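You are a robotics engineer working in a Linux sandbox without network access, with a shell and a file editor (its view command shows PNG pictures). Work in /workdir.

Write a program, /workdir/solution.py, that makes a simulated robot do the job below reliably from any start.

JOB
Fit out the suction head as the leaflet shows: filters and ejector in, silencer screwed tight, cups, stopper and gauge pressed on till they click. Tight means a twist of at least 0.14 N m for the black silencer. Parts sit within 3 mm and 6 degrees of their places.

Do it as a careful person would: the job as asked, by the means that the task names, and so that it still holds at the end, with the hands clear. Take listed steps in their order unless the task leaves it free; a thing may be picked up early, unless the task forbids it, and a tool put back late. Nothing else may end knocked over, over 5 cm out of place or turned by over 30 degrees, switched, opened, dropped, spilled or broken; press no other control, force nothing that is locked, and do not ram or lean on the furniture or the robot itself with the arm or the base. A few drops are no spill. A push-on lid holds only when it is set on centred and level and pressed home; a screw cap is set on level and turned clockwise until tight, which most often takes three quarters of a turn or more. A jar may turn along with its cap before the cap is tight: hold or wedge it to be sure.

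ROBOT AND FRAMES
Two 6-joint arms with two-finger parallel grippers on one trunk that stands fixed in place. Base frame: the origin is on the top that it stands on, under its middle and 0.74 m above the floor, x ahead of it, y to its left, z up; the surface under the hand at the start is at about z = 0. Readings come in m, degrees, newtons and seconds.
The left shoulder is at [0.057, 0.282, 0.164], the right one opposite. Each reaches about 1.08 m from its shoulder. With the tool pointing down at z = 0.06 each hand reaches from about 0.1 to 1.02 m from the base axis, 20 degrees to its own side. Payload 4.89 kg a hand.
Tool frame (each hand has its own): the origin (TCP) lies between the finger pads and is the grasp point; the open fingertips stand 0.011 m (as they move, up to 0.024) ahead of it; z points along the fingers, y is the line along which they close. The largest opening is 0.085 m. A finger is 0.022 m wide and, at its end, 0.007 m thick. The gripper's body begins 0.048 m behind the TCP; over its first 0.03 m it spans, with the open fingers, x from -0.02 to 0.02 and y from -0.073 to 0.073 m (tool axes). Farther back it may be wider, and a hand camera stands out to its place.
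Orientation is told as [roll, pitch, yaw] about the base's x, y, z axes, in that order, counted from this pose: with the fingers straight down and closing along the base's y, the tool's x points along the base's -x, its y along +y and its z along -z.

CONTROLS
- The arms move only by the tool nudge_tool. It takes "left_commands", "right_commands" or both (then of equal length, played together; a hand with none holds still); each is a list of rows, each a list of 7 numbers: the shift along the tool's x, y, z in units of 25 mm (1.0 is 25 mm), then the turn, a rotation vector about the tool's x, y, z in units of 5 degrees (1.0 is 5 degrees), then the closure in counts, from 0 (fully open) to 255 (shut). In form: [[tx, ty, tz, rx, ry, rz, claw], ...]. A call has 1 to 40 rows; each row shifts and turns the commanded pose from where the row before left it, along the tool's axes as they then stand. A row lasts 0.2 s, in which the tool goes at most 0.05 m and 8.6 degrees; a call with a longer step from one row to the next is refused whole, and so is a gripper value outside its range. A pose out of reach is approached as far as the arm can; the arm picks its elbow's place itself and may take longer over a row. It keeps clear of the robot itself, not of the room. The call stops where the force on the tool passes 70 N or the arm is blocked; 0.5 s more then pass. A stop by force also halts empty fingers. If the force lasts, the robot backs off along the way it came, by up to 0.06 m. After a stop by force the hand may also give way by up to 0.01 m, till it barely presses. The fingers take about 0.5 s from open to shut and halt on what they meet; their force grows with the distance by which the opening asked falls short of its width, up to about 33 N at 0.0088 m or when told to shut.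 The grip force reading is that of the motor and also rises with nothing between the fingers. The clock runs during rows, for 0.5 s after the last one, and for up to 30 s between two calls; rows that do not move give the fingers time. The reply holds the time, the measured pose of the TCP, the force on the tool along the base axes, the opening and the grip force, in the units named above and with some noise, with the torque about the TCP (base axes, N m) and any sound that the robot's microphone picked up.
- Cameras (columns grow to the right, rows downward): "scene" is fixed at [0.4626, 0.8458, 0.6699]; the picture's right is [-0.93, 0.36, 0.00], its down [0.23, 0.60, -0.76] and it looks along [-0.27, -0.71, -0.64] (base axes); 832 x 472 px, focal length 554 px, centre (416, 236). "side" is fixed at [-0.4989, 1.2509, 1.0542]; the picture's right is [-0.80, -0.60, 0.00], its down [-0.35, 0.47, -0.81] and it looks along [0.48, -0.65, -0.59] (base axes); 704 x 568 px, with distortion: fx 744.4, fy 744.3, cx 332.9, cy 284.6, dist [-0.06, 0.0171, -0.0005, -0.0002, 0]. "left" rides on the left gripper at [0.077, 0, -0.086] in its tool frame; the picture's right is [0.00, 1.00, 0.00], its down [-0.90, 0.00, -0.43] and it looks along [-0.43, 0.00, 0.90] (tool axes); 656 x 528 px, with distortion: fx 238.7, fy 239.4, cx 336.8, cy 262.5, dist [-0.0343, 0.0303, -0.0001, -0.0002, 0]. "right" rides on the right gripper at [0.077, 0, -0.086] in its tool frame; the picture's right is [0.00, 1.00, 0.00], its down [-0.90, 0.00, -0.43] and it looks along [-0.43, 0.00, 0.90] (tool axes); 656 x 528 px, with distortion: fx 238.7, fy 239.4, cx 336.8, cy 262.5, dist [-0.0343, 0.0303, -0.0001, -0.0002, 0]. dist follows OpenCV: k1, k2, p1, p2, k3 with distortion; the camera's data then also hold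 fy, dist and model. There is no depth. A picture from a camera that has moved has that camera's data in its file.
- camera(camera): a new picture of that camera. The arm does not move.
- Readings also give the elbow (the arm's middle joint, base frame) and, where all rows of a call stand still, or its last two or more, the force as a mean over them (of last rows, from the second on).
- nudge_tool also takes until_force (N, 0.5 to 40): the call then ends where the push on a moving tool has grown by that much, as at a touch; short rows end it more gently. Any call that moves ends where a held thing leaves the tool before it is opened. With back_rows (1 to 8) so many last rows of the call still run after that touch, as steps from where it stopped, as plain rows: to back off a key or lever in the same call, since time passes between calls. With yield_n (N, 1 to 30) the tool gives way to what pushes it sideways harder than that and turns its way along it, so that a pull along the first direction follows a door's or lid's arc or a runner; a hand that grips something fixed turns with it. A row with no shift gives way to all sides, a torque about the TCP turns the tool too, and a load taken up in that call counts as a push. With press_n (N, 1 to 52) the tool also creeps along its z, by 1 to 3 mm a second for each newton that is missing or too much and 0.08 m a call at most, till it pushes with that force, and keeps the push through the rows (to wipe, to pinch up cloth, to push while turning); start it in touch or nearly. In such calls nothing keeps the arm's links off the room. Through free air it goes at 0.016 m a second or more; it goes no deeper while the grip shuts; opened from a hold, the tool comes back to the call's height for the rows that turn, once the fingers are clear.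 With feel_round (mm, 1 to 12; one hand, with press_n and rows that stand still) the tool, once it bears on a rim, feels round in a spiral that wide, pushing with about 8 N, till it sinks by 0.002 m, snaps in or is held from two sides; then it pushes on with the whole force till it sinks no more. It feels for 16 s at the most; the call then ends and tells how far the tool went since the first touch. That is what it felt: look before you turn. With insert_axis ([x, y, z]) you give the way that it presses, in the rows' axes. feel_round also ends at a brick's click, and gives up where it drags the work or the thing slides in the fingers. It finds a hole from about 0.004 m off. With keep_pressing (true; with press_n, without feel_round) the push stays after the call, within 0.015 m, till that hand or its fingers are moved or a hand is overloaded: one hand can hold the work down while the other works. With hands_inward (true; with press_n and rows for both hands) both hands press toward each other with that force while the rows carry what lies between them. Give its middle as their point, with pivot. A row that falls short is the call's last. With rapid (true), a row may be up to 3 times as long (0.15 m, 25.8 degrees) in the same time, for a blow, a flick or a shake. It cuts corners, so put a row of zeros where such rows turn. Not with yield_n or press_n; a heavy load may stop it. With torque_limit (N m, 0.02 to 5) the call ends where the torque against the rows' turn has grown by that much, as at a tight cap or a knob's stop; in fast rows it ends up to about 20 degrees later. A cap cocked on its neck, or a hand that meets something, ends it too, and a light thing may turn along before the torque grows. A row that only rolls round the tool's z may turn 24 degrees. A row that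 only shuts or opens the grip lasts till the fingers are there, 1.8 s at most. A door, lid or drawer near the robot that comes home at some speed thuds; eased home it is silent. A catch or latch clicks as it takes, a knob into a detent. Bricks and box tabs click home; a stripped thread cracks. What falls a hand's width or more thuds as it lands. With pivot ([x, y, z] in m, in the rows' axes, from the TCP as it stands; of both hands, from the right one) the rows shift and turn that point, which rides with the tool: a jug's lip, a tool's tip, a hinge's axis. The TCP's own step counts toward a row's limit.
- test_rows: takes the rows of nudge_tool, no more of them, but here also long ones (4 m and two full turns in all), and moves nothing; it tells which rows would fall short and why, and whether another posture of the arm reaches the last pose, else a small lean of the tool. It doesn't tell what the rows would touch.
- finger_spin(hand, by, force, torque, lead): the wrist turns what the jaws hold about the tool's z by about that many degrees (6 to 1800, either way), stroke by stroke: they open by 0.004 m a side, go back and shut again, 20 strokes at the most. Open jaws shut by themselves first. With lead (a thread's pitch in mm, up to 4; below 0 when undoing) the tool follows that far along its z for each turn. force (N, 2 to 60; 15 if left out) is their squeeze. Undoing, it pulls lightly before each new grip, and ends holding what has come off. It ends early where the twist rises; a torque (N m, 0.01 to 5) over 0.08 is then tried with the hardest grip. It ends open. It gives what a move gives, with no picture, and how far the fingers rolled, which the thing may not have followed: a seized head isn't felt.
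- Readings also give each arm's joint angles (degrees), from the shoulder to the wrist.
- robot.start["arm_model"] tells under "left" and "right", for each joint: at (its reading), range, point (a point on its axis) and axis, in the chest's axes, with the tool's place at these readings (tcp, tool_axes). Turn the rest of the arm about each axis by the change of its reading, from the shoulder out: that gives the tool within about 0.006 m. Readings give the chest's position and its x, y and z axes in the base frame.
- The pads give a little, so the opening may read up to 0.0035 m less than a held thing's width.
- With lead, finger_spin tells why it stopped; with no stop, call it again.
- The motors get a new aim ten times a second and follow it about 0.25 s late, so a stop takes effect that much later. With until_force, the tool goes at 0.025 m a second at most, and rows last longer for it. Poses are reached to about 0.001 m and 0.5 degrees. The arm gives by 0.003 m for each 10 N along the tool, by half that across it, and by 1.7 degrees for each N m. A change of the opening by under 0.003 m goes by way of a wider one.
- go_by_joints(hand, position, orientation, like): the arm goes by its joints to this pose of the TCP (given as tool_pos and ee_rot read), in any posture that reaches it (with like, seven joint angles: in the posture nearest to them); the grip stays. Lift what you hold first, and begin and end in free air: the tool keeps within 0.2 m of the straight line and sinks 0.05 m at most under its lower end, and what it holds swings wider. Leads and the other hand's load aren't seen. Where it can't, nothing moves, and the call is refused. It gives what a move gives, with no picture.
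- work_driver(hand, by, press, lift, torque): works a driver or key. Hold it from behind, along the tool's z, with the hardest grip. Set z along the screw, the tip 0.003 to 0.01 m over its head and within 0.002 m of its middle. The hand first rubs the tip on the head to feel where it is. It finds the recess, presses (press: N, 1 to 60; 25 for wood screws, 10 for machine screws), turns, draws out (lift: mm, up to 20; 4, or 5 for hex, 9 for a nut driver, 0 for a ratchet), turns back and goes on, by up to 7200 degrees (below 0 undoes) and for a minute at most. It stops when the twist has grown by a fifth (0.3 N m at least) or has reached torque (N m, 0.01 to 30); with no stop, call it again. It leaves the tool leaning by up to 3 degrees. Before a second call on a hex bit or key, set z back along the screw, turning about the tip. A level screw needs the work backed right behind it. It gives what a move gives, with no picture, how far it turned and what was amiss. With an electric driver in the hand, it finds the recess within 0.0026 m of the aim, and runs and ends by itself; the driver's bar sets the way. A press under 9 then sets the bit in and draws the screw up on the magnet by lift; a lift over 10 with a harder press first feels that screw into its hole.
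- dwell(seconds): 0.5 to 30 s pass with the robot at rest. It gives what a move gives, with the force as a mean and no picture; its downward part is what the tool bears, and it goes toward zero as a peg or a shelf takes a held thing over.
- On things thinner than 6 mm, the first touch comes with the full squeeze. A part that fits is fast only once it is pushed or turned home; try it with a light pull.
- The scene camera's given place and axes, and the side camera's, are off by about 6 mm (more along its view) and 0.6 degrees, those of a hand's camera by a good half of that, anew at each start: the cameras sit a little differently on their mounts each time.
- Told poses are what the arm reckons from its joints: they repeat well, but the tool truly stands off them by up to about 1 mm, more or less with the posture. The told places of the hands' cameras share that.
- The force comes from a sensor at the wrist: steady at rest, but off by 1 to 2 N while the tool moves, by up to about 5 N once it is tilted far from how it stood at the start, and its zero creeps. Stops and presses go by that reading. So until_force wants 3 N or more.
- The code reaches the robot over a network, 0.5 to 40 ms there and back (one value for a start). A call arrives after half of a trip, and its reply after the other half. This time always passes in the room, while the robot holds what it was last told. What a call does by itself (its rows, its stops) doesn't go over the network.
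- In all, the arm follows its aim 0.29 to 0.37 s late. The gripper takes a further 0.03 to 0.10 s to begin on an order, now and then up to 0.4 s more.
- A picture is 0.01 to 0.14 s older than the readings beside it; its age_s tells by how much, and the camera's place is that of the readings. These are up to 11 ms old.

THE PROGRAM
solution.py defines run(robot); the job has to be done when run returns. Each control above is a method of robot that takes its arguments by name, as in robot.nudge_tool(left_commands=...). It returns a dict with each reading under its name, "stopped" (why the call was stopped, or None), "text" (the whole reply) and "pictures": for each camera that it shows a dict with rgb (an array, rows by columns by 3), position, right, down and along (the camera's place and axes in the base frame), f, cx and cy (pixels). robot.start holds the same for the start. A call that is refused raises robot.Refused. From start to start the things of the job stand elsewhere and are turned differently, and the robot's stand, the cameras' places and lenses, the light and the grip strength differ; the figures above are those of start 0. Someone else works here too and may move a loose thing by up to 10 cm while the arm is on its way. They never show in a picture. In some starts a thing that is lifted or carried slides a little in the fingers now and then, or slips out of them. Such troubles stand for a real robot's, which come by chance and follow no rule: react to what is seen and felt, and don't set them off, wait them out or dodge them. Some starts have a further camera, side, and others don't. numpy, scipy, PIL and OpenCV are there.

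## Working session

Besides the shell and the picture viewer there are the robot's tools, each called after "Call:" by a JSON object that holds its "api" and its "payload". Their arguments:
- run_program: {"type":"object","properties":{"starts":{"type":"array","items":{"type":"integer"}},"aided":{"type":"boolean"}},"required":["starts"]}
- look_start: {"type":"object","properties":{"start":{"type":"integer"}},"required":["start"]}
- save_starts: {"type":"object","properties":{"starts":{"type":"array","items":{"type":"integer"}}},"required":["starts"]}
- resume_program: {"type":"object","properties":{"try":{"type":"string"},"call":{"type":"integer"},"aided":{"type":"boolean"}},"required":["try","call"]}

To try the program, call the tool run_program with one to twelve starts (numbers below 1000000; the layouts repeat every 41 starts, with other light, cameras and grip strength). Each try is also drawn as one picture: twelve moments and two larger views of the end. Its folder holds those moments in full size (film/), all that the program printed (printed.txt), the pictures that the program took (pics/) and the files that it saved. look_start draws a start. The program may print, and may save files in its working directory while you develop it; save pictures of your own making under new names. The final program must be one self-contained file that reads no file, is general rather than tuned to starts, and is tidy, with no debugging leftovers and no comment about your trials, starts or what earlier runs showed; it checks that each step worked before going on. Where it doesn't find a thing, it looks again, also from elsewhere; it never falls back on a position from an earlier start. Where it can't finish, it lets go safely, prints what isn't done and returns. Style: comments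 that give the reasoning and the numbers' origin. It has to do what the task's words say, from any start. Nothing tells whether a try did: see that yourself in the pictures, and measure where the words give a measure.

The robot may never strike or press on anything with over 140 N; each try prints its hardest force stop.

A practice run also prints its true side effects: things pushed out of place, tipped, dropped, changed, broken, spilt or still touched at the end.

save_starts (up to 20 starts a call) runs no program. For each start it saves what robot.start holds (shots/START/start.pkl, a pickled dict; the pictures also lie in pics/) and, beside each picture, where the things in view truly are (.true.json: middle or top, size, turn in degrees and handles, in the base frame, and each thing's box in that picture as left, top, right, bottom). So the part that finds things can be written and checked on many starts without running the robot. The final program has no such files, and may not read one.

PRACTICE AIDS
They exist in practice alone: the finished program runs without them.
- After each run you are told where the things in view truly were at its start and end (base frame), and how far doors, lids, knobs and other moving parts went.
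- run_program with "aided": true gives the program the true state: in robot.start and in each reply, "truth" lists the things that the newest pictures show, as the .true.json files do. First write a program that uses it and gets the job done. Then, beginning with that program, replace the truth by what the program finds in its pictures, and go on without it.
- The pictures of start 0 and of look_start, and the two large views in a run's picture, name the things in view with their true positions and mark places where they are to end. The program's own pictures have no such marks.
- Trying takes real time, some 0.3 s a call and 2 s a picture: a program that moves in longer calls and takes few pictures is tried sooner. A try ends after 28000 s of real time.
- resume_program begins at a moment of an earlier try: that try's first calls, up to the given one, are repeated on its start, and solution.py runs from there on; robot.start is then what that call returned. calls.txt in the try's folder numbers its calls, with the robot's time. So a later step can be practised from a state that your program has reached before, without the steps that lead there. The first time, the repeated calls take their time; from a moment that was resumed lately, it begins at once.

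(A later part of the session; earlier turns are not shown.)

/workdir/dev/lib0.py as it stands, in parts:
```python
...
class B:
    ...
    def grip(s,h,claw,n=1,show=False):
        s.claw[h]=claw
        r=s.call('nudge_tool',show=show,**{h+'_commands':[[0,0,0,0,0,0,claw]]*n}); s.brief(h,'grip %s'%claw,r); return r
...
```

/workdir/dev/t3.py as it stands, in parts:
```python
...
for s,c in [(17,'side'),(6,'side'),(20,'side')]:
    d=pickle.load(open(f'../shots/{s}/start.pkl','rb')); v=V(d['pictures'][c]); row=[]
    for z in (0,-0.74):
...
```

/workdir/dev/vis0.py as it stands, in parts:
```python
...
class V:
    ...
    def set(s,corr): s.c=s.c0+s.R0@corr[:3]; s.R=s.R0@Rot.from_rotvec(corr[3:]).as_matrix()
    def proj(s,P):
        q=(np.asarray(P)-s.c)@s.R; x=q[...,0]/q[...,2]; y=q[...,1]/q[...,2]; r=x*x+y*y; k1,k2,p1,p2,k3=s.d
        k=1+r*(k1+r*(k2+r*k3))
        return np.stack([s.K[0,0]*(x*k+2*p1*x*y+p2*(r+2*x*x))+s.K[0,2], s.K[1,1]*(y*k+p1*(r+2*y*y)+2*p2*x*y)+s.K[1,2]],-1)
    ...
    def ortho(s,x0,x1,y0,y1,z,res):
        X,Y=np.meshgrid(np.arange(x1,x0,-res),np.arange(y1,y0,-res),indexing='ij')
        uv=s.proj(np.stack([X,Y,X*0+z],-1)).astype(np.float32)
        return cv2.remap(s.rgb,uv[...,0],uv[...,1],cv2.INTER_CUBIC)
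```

View /workdir/pics/a.png

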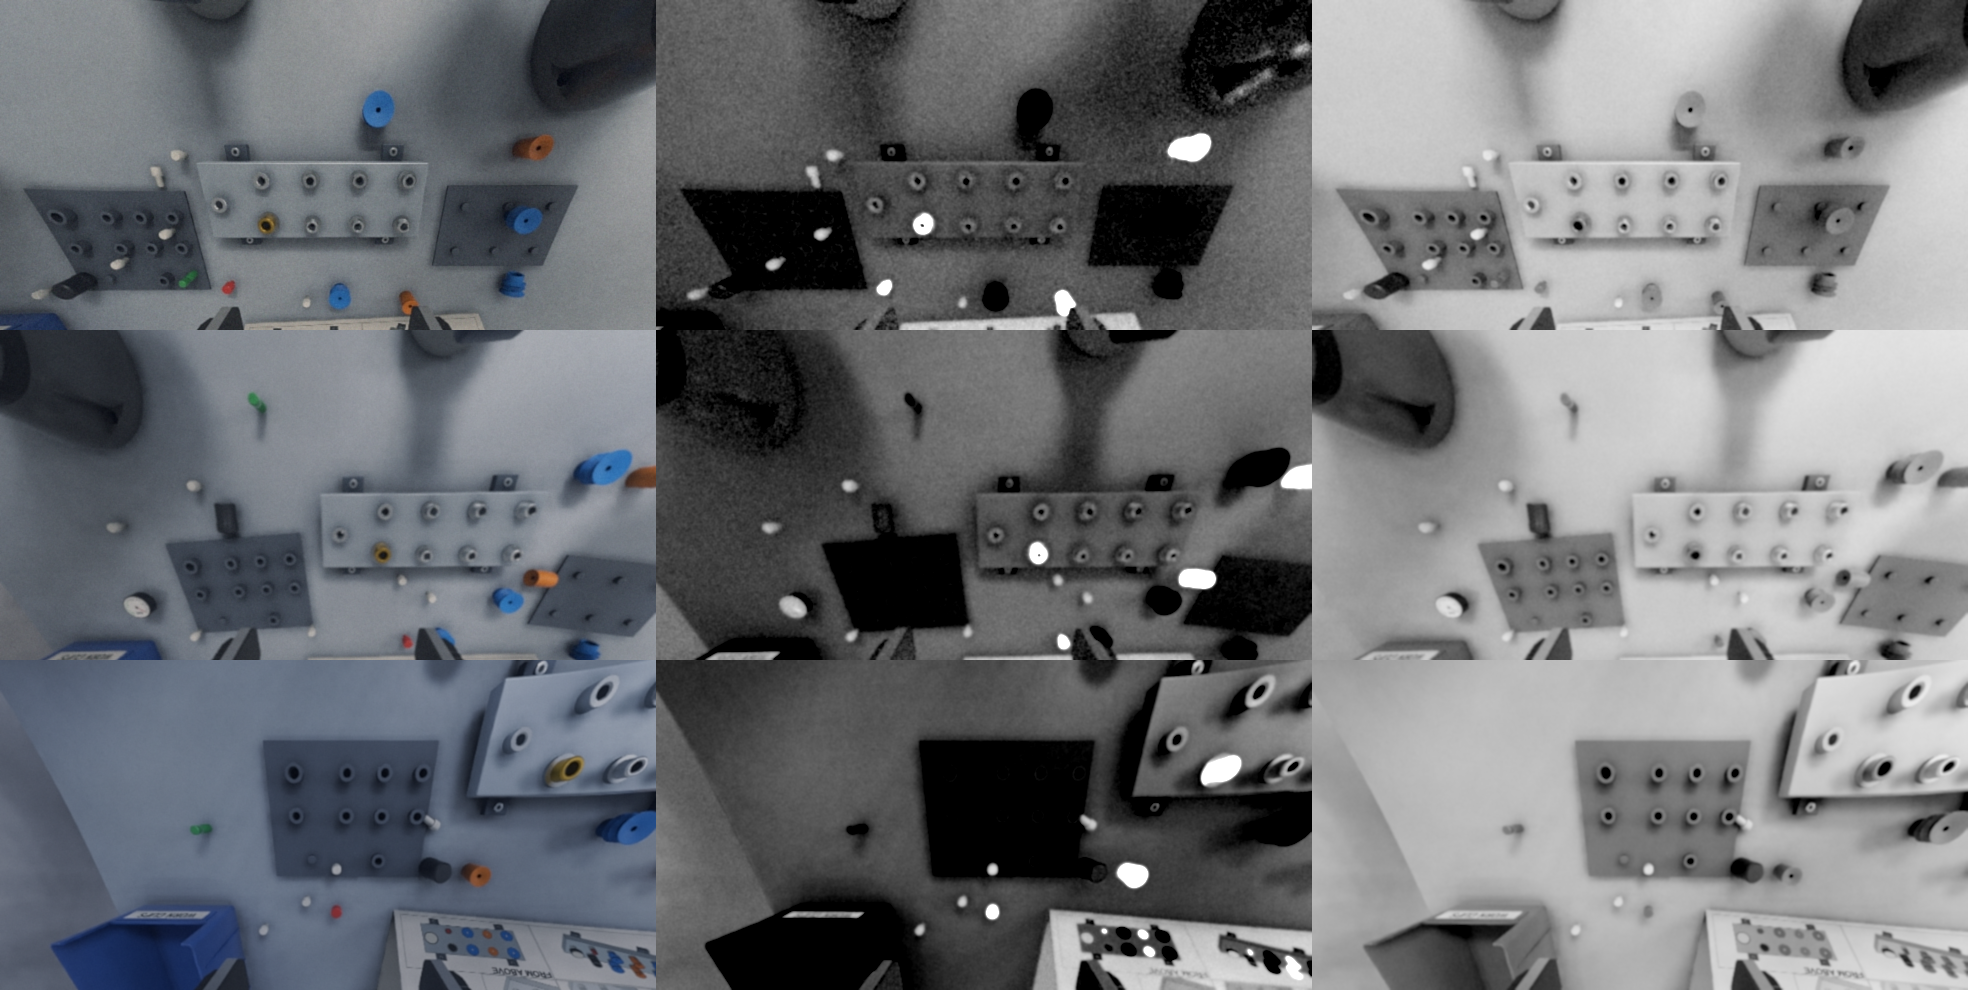

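```bash
mkdir -p /workdir/src; cd /workdir; cat > src/a_model.py <<'E'
"""Fit out the suction head: filters, cups, ejector, silencer, stopper and gauge.

The hand cameras survey the bench and are calibrated on the head's bores. Every part is a
solid of revolution, so its pose follows from its outline in two close pictures. A planner
picks arm and grip so that both the pick and the fitting are reachable and clear; a part
that cannot be fitted from the way it lies is set down another way first. Each fitting is
checked by feel and by sight before the next begins.

Lengths are in metres and angles in degrees. Tables of sizes are in millimetres.
"""
import itertools
from collections import namedtuple

import cv2
import numpy as np
from scipy.ndimage import map_coordinates, maximum_filter
from scipy.optimize import least_squares
from scipy.spatial.transform import Rotation

MM = 0.001
X, Y, UP = np.eye(3)


# ------------------------------------------------------------------ geometry

def unit(v):
    return v / np.maximum(np.linalg.norm(v, axis=-1, keepdims=True), 1e-12)


def turn(axis, degrees):
    return Rotation.from_rotvec(axis * np.radians(degrees)).as_matrix()


def angle(a, b):
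    return np.degrees(np.arccos(np.clip(a @ b, -1, 1)))


def heading(degrees):
    return np.array([np.cos(np.radians(degrees)), np.sin(np.radians(degrees)), 0])


def across(axis):
    """A direction square to axis: the one nearest to y, unless axis itself is near y."""
    hint = Y if abs(axis[1]) < 0.8 else X
    return unit(hint - axis * (hint @ axis))


def grid(*axes):
    return np.stack(np.meshgrid(*axes, indexing="ij"), -1).reshape(-1, len(axes))


def ring(radius, count, height=0.0):
    return np.array([radius * heading(360 * i / count) + height * UP for i in range(count)])


class Pose(namedtuple("Pose", "p R")):
    """A position and the axes that go with it, as the columns of R."""

    def to_world(self, points):
        return self.p + np.asarray(points) @ self.R.T

    def to_local(self, points):
        return (np.asarray(points) - self.p) @ self.R

    def moved(self, shift):
        return Pose(self.p + shift, self.R)


def on_bench(x, y, yaw):
    return Pose(np.array([x, y, 0.0]), turn(UP, yaw))


class Solid:
    """An obstacle: a box, or a cylinder about its own z, given by its half sizes."""

    def __init__(self, pose, half, is_round=False):
        self.pose, self.half, self.is_round = pose, np.asarray(half, float), is_round
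        self.radius = np.linalg.norm(self.half)

    def distance(self, points):
        q = np.abs(self.pose.to_local(points))
        if self.is_round:
            q = np.stack([np.hypot(q[..., 0], q[..., 1]), q[..., 2]], -1)
        q = q - self.half
        return np.linalg.norm(np.maximum(q, 0), axis=-1) + np.minimum(q.max(-1), 0)


def box(frame, low, high):
    low, high = np.array(low) * MM, np.array(high) * MM
    return Solid(Pose(frame.to_world((low + high) / 2), frame.R), (high - low) / 2)


def rod(start, end, radius):
    axis = unit(end - start)
    side = across(axis)
    pose = Pose((start + end) / 2, np.column_stack([np.cross(side, axis), side, axis]))
    return Solid(pose, [radius, np.linalg.norm(end - start) / 2], True)


# --------------------------------------------------------------------- parts

class Silhouette:
    """By how much a line of sight misses a solid of revolution (below 0: it hits).

    That depends only on the line's angle to the axis and on its offset from the solid's
    middle, along and across the axis, so it is tabulated once.
    """
    CELL, HALF, STEP = 0.25 * MM, 140, 3

    def __init__(self, profile, middle, one_sided=False):
        around = ring(1, 48)
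        layers = []
        for tilt in np.radians(np.arange(0, 181, self.STEP)):
            rims = [np.column_stack([r * around[:, 1], (h - middle) * np.sin(tilt)
                                     + r * around[:, 0] * np.cos(tilt)]) for h, r in profile]
            # Drawn twice as fine as the table, with four more bits for the corners.
            mask = np.zeros((4 * self.HALF + 1,) * 2, np.uint8)
            for pair in zip(rims, rims[1:]):
                corners = np.round((np.vstack(pair) / self.CELL + self.HALF) * 32)
                cv2.fillConvexPoly(mask, cv2.convexHull(corners.astype(np.int32)), 1, shift=4)
            signed = (cv2.distanceTransform(1 - mask, cv2.DIST_L2, cv2.DIST_MASK_PRECISE)
                      - cv2.distanceTransform(mask, cv2.DIST_L2, cv2.DIST_MASK_PRECISE) + mask)
            layers.append(signed[::2, 2 * self.HALF::2] * self.CELL / 2
                          + (one_sided and tilt > np.pi / 2))
        self.table = np.array(layers, np.float32)

    def miss(self, centres, axes, eyes, rays):
        """One row for each pose (centres, axes), one column for each line (eyes, rays)."""
        offset = eyes - centres[:, None]
        offset -= np.einsum("pnk,nk->pn", offset, rays)[..., None] * rays
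        cos = np.clip(-axes @ rays.T, -0.999999, 0.999999)
        along = np.einsum("pnk,pk->pn", offset, axes) / np.sqrt(1 - cos ** 2)
        aside = np.sqrt(np.maximum((offset ** 2).sum(-1) - along ** 2, 0))
        index = [np.degrees(np.arccos(cos)) / self.STEP,
                 along / self.CELL + self.HALF, aside / self.CELL]
        return map_coordinates(self.table, index, order=1, mode="nearest")


class Kind:
    """A kind of part.

    profile: (height, radius) from the end that meets the head to the top.
    grip:    the heights between which the pads may hold it.
    seat:    the height of its foot over the bench once it is home.
    fixing:  "drop" (it lies in its bore), "click" or "screw".
    """

    def __init__(self, name, colour, profile, grip, seat, fixing, dial=None):
        self.name, self.colour, self.fixing = name, colour, fixing
        self.profile = np.array(profile) * MM
        self.length = self.profile[-1, 0]
        self.grip, self.seat = np.array(grip) * MM, seat * MM
        self.width = 2 * max(r for h, r in self.profile if h >= self.grip[0])
        self.radius = np.hypot(*(self.profile - [self.length / 2, 0]).T).max()
        self.dial = dial
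        self.cache = {}

    def faces(self, seated=False):
        """The outlines that the part shows, by colour. A stem is hidden once it is in."""
        hidden = seated and self.profile[0, 1] < 6 * MM
        if hidden not in self.cache:
            profile, middle = self.profile, self.length / 2
            if hidden:
                cut = PORT_TOP - self.seat
                profile = np.vstack([[cut, np.interp(cut, *profile.T)], profile[profile[:, 0] > cut]])
            faces = {}
            if self.dial:
                profile = profile[profile[:, 1] > self.width / 4]
                faces["white"] = Silhouette([(self.length, self.dial * MM)] * 2, middle, True)
            self.cache[hidden] = {self.colour: Silhouette(profile, middle), **faces}
        return self.cache[hidden]


# Sizes as measured on the parts in side view, and seats as felt with each part pressed home.
FILTER = Kind("filter", "white", [(0, 3), (1.5, 4), (13.5, 4), (13.5, 6.2), (23.7, 6.2), (24.5, 5.4)],
              (13.5, 24), 39, "drop")
SMALL_CUP = Kind("small cup", "orange", [(0, 10.8), (0.7, 11.3), (12, 11.3), (15, 12), (18.5, 11.3),
                                         (22, 12), (26, 11.3), (32.3, 13.4), (33, 13.4)],
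                 (14, 33), 41, "click")
LARGE_CUP = Kind("large cup", "blue", [(0, 10.8), (0.7, 11.3), (12, 11.3), (15, 15.7), (18.5, 12.7),
                                       (22, 15.7), (26, 12.7), (32.3, 17.4), (33, 17.4)],
                 (14, 33), 41, "click")
EJECTOR = Kind("ejector", "green", [(0, 3.8), (2, 5.4), (20.5, 5.4), (21.2, 4.8), (22.8, 4.8),
                                    (23.5, 5.4), (35.2, 5.4), (36, 4.7)], (18, 35), 36, "drop")
SILENCER = Kind("silencer", "black", [(0, 13), (1.2, 14.3), (13, 14.3), (13.5, 13.5), (36, 13.5),
                                      (38, 11.8)], (8, 36), 41, "screw")
STOPPER = Kind("stopper", "red", [(0, 2.8), (1.5, 3.8), (12, 3.8), (12, 7.9), (25.2, 7.9), (26, 7.1)],
               (12, 25), 38, "click")
GAUGE = Kind("gauge", "black", [(0, 2.8), (1.5, 3.8), (12, 3.8), (12, 6.8), (16, 6.8), (16, 18.3),
                                (17.7, 19.9), (32, 19.9), (33, 19.2)], (18, 32), 38.5, "click", dial=18)
KINDS = (FILTER, SMALL_CUP, LARGE_CUP, EJECTOR, SILENCER, STOPPER, GAUGE)


class Part(namedtuple("Part", "kind centre axis")):
    """A part's middle and the way its top points, on the bench or in a tool's frame."""

    def at(self, height):
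        return self.centre + (height - self.kind.length / 2) * self.axis

    def heights(self):
        """Its lowest and its highest point."""
        h, r = self.kind.profile.T
        middles = self.centre[2] + (h - self.kind.length / 2) * self.axis[2]
        spread = r * np.hypot(*self.axis[:2])
        return (middles - spread).min(), (middles + spread).max()

    def to_world(self, pose):
        return Part(self.kind, pose.to_world(self.centre), pose.R @ self.axis)

    def to_local(self, pose):
        return Part(self.kind, pose.to_local(self.centre), self.axis @ pose.R)

    def solids(self):
        """Two cylinders: its lower end, and the rest from where it widens."""
        h, r = self.kind.profile.T
        split = max(h[r > 0.85 * r.max()].min() - 2 * MM, 2 * MM)
        return [rod(self.at(0), self.at(split), r[h <= max(split, 2 * MM)].max()),
                rod(self.at(split), self.at(self.kind.length), r.max())]


def standing(kind, foot):
    return Part(kind, foot + kind.length / 2 * UP, UP)


# ----------------------------------------------------------------- the bench

# The head's ports from its middle, as measured: x, y, radius of the bore, outer radius.
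PORTS = np.array([(0, -114.5, 4.2, 9.8), (-28, -58, 4.2, 9.8), (28, -58, 6.1, 10.3)]
                 + [(x, y, 4.5, 8.2) for y in (0, 58.5, 117) for x in (-28, 28)]) * MM
END_PORT, PLAIN_PORT, BRASS_PORT = 0, 1, 2
PLATE_TOP, PORT_TOP = 34 * MM, 49.5 * MM
BORE_TOP = PORT_TOP - 1.2 * MM          # the dark of a bore begins below its chamfer

# The leaflet's steps in their order: each kind, and the ports that take it.
STEPS = ((FILTER, (3, 4, 5, 6, 7, 8)), (SMALL_CUP, (5, 6)), (LARGE_CUP, (3, 4, 7, 8)),
         (EJECTOR, (BRASS_PORT,)), (SILENCER, (BRASS_PORT,)),
         (STOPPER, (PLAIN_PORT,)), (GAUGE, (END_PORT,)))
E
cat > dev/t_head.py <<'E'
import sys,pickle
exec(open('src/a_model.py').read()); exec(open('dev/vis0.py').read())
H={3:(0.2845,0.002),4:(0.2305,0.095),9:(0.2275,-0.008),11:(0.2826,0.001),12:(0.287,0.054),15:(0.278,0.141)}
def bore(v,c,r0):
    lum=cv2.GaussianBlur(v.rgb.astype(np.float32)[...,:2].mean(2),(0,0),0.5)
    # darkest disc near c
    G=grid(np.arange(-12,12.1,.5),np.arange(-12,12.1,.5),[0])*MM
    d=ring(1,24)
    def S(P): u=v.proj(P); return map_coordinates(lum,[u[...,1],u[...,0]],order=1)
    sc=np.log(S(c+G[:,None]+d*(r0+1.2*MM))/S(c+G[:,None]+d*(r0-1.2*MM))).clip(-1,0.5).mean(1)
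    c=c+G[sc.argmax()]
    rs=r0+np.arange(-1.5,1.51,0.1)*MM
    for _ in range(2):
        P=c+d[:,None]*rs[:,None]; e=0.4*MM*d[:,None]
        g=S(P+e)-S(P-e); r=rs[g.argmax(1)]
        A=np.c_[d[:,:2],np.ones(24)]; w=np.ones(24)
        for k in range(5):
            x=np.linalg.lstsq(A*w[:,None],r*w,rcond=None)[0]; res=r-A@x; w=1/np.sqrt(1+(res/0.25/MM)**2)
        c=c+[x[0],x[1],0]
    return c,x[2],np.median(abs(res)),sc.max()
obs=[]
for s in H:
    L=[l for l in pickle.load(open(f'runs/007_start{s}/log.pkl','rb')) if l['tag']=='calib']
    for l in L:
        v=V(l['pic'])
        for i,p in enumerate(PORTS):
            c=np.array([*(p[:2]+H[s]),BORE_TOP]); u=v.proj(c)
            if not(15<u[0]<640 and 15<u[1]<300) or (c-v.c)@v.R[:,2]<0.05: continue
            c,r,m,sc=bore(v,c,p[2]); obs.append((s,l['cam'],v,i,v.proj(c),r,m,sc))
print(len(obs),np.percentile([o[7] for o in obs],[0,10,50]),np.percentile([o[6]*1000 for o in obs],[50,90,100]))
print([round(np.median([o[5] for o in obs if o[3]==i])*1000,2) for i in range(9)])
keys=sorted({(o[0],o[1]) for o in obs}); SIG=np.array([.002]*3+[np.radians(.3)]*3)
def res(x,show=False):
    lay=x[:27].reshape(9,3); r=[lay[:,:2].ravel()/0.01,lay[:,2]/0.02]; out=[]
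    for k,key in enumerate(keys):
        y=x[27+9*k:36+9*k]; head=on_bench(H[key[0]][0]+y[0],H[key[0]][1]+y[1],y[2]*100); r.append(y[3:]/SIG)
        e=[]
        for o in obs:
            if o[:2]==key:
                v=o[2]; v.set(y[3:]); e.append(v.proj(head.to_world(np.array([*PORTS[o[3],:2],BORE_TOP])+lay[o[3]]))-o[4])
        r.append(np.ravel(e)/0.25)
        if show: print(key,np.round(head.p[:2]*1000,1),round(y[2]*100,2),np.round(y[3:6]*1000,1),np.round(np.degrees(y[6:]),2),'rms px',np.round(np.std(e),2),len(e))
    return np.concatenate(r)
x=least_squares(res,np.zeros(27+9*len(keys)),loss='soft_l1',x_scale=0.001,max_nfev=25).x; res(x,True)
print(np.round((x[:27].reshape(9,3)+np.c_[PORTS[:,:2],np.full(9,BORE_TOP)])*1000,2))
E
time python dev/t_head.py
```

```text
252 [0.32170382 0.5        0.5       ] [0.13110571 0.19663965 0.51131078]
[np.float64(4.38), np.float64(4.52), np.float64(6.32), np.float64(4.48), np.float64(4.71), np.float64(4.68), np.float64(4.63), np.float64(4.61), np.float64(4.52)]
(3, 'left') [284.7  -3.4] -0.32 [-3.3  0.6 -4. ] [0.37 0.04 0.03] rms px 0.16 21
(3, 'right') [284.3  -3.6] -0.46 [-2.3 -2.3  0.8] [-0.01  0.24  0.12] rms px 0.23 21
(4, 'left') [235.1  96.9] -0.01 [ 4.3 -1.7  0. ] [-0.03  0.71  0.1 ] rms px 0.16 21
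(4, 'right') [235.9  97.1] -0.41 [3.1 0.1 1.2] [0.2  0.24 0.1 ] rms px 0.22 21
(9, 'left') [235.1  -3. ] -0.25 [0.3 2.9 0.6] [0.53 0.13 0.03] rms px 0.19 21
(9, 'right') [236.7  -1.7] 0.2 [ 0.2  1.1 -7.5] [-0.1  -0.09 -0.04] rms px 0.2 21
(11, 'left') [284.5  -2.5] -0.14 [-0.8  2.1 -5. ] [0.06 0.07 0.05] rms px 0.5 21
(11, 'right') [284.6  -2.2] 0.11 [-1.  -1.8  3. ] [-0.09 -0.1  -0.04] rms px 0.32 21
(12, 'left') [284.6  48.6] 0.01 [ 2.2 -0.7  3.1] [0.28 0.22 0.05] rms px 0.23 21
(12, 'right') [284.9  48.7] -0.4 [-4.6 -1.8 -1.7] [ 0.32 -0.09 -0.03] rms px 0.25 21
(15, 'left') [284.8 146.7] -0.23 [-3.5 -1.9 -1. ] [ 0.38 -0.16 -0.07] rms px 0.19 21
(15, 'right') [283.9 146.7] -0.24 [2.1 1.8 5.2] [-0.05 -0.25 -0.12] rms px 0.23 21
[[   0.53 -116.42   45.7 ]
 [ -28.    -59.63   45.51]
 [  26.73  -59.54   49.34]
 [ -28.24   -0.92   48.32]
 [  28.66   -0.71   47.71]
 [ -28.45   59.08   47.9 ]
 [  28.43   59.13   48.28]
 [ -28.68  119.03   48.75]
 [  29.01  120.69   46.56]]
real	0m17.846s
user	0m19.787s
sys	0m0.300s
```

```bash
cd /workdir; python - <<'E'
import pickle,numpy as np
for r in('005','006'):
    L=pickle.load(open(f'runs/{r}_start0/log.pkl','rb'))
    print([(t['name'][:5],t['centre'],t['tilt']) for t in L[-1]['truth'] if t['centre'][2]>0.04])
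L=pickle.load(open('runs/007_start9/log.pkl','rb'))
print({t['name']:t for l in L for t in l['truth'] if t['size'][0]>0.05})
import json,glob
for f in glob.glob('shots/27/pics/*.true.json'):
    print([t for t in json.load(open(f))['things'] if t['size'][0]>0.05])
E
python - <<'E'
import pickle,cv2,numpy as np
exec(open('/workdir/dev/vis0.py').read())
L=pickle.load(open('/workdir/runs/007_start15/log.pkl','rb'))
def o(i,z,x0,x1,y0,y1,res):
    im=V(L[i]['pic']).ortho(x0,x1,y0,y1,z,res)[...,::-1].copy()
    im=(255*(im/255.)**0.7).astype(np.uint8)
    for x in np.arange(np.ceil(x0/.02)*.02,x1,.02):
        for y in np.arange(np.ceil(y0/.02)*.02,y1,.02):
            cv2.circle(im,(int(round((y1-y)/res)),int(round((x1-x)/res))),2 if abs(x*10-round(x*10))<1e-3 and abs(y*10-round(y*10))<1e-3 else 1,(0,0,255),-1)
    return im[:400,:600]
a=[o(6,0.006,.22,.46,-.28,.08,.0006),o(6,0.021,.22,.46,-.28,.08,.0006),o(0,0.006,.22,.46,.24,.60,.0006)]
b=[o(8,0.034,.16,.40,-.04,.32,.0006),o(8,0.01,.16,.40,-.04,.32,.0006),o(7,0.0,-.04,.20,-.2,.16,.0006)]
cv2.imwrite('/workdir/pics/a.png',np.vstack([np.hstack(a),np.hstack(b)]))
E
```

```text
[('white', [0.257, 0.046, 0.051], 0), ('green', [0.311, -0.012, 0.054], 0), ('large', [0.257, 0.046, 0.058], 0)]
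[('white', [0.258, 0.046, 0.051], 0), ('white', [0.257, 0.105, 0.051], 0), ('white', [0.258, 0.164, 0.051], 0), ('green', [0.311, -0.012, 0.054], 0), ('large', [0.257, 0.046, 0.058], 0), ('black', [0.311, -0.012, 0.06], 0), ('red s', [0.257, -0.012, 0.051], 0), ('vacuu', [0.285, -0.068, 0.055], 0)]
{}
[{'name': 'suction head leaflet', 'centre': [0.574, -0.031, 0.133], 'size': [0.42, 0.193, 0.265], 'yaw': -90.0, 'tilt': 0, 'foot_top_z': [0.0, 0.265], 'box': [178, 102, 439, 273]}]
[{'name': 'suction head leaflet', 'centre': [0.574, -0.031, 0.133], 'size': [0.42, 0.193, 0.265], 'yaw': -90.0, 'tilt': 0, 'foot_top_z': [0.0, 0.265], 'box': [153, 0, 314, 318]}]
[{'name': 'suction head leaflet', 'centre': [0.574, -0.031, 0.133], 'size': [0.42, 0.193, 0.265], 'yaw': -90.0, 'tilt': 0, 'foot_top_z': [0.0, 0.265], 'box': [472, 89, 724, 309]}]
[{'name': 'suction head leaflet', 'centre': [0.574, -0.031, 0.133], 'size': [0.42, 0.193, 0.265], 'yaw': -90.0, 'tilt': 0, 'foot_top_z': [0.0, 0.265], 'box': [-25, 205, 566, 532]}]
```

View /workdir/pics/a.png

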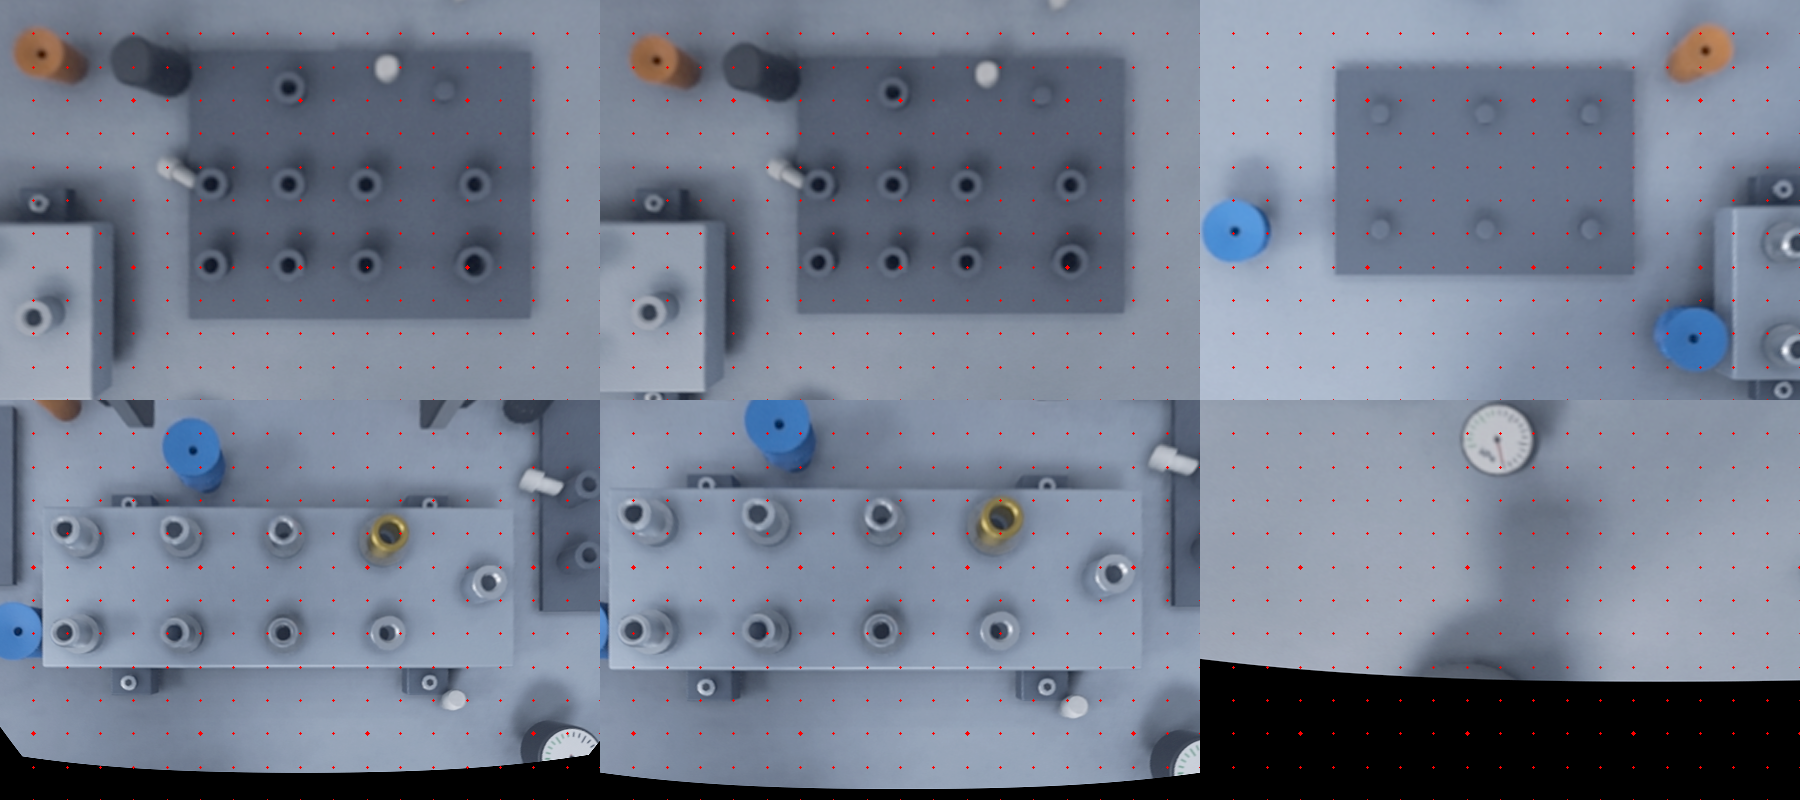

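```bash
cd /workdir; python - <<'E'
import pickle,cv2,numpy as np
exec(open('/workdir/dev/vis0.py').read())
c=[]
for s in range(31):
    d=pickle.load(open(f'shots/{s}/start.pkl','rb'))
    for n in('side','scene'):
        v=V(d['pictures'][n]); u=v.proj(np.array([[0,0,0.],[0,0,.3]])); h,w=v.rgb.shape[:2]
        if (u>30).all() and (u[:,0]<w-30).all() and (u[:,1]<h-20).all():
            c.append((v.K[0,0]/np.linalg.norm(v.c),s,n,v))
c.sort(key=lambda t:-t[0]); ims=[]
for sc,s,n,v in c[:10]:
    e=np.cross(v.c,[0,0,1]); e/=-np.linalg.norm(e)
    Z,U=np.meshgrid(np.arange(0.7,-0.1,-0.0015),np.arange(-.27,.27,0.0015),indexing='ij')
    uv=v.proj(U[...,None]*e+Z[...,None]*np.array([0,0,1])).astype(np.float32)
    im=cv2.remap(v.rgb,uv[...,0],uv[...,1],cv2.INTER_CUBIC)[...,::-1].copy(); im=(255*(im/255.)**0.6).astype(np.uint8)
    for z in np.arange(0,.7,.1):
        for u in np.arange(-.2,.21,.1): cv2.circle(im,(int((u+.27)/.0015),int((.7-z)/.0015)),1,(0,0,255),-1)
    cv2.putText(im,f'{s} {n} from {np.round(v.c,1)}',(3,12),0,.45,(0,255,255),1); ims.append(im)
cv2.imwrite('pics/a.png',np.vstack([np.hstack(ims[:5]),np.hstack(ims[5:10])]))
E
```

```text
(no output)
```

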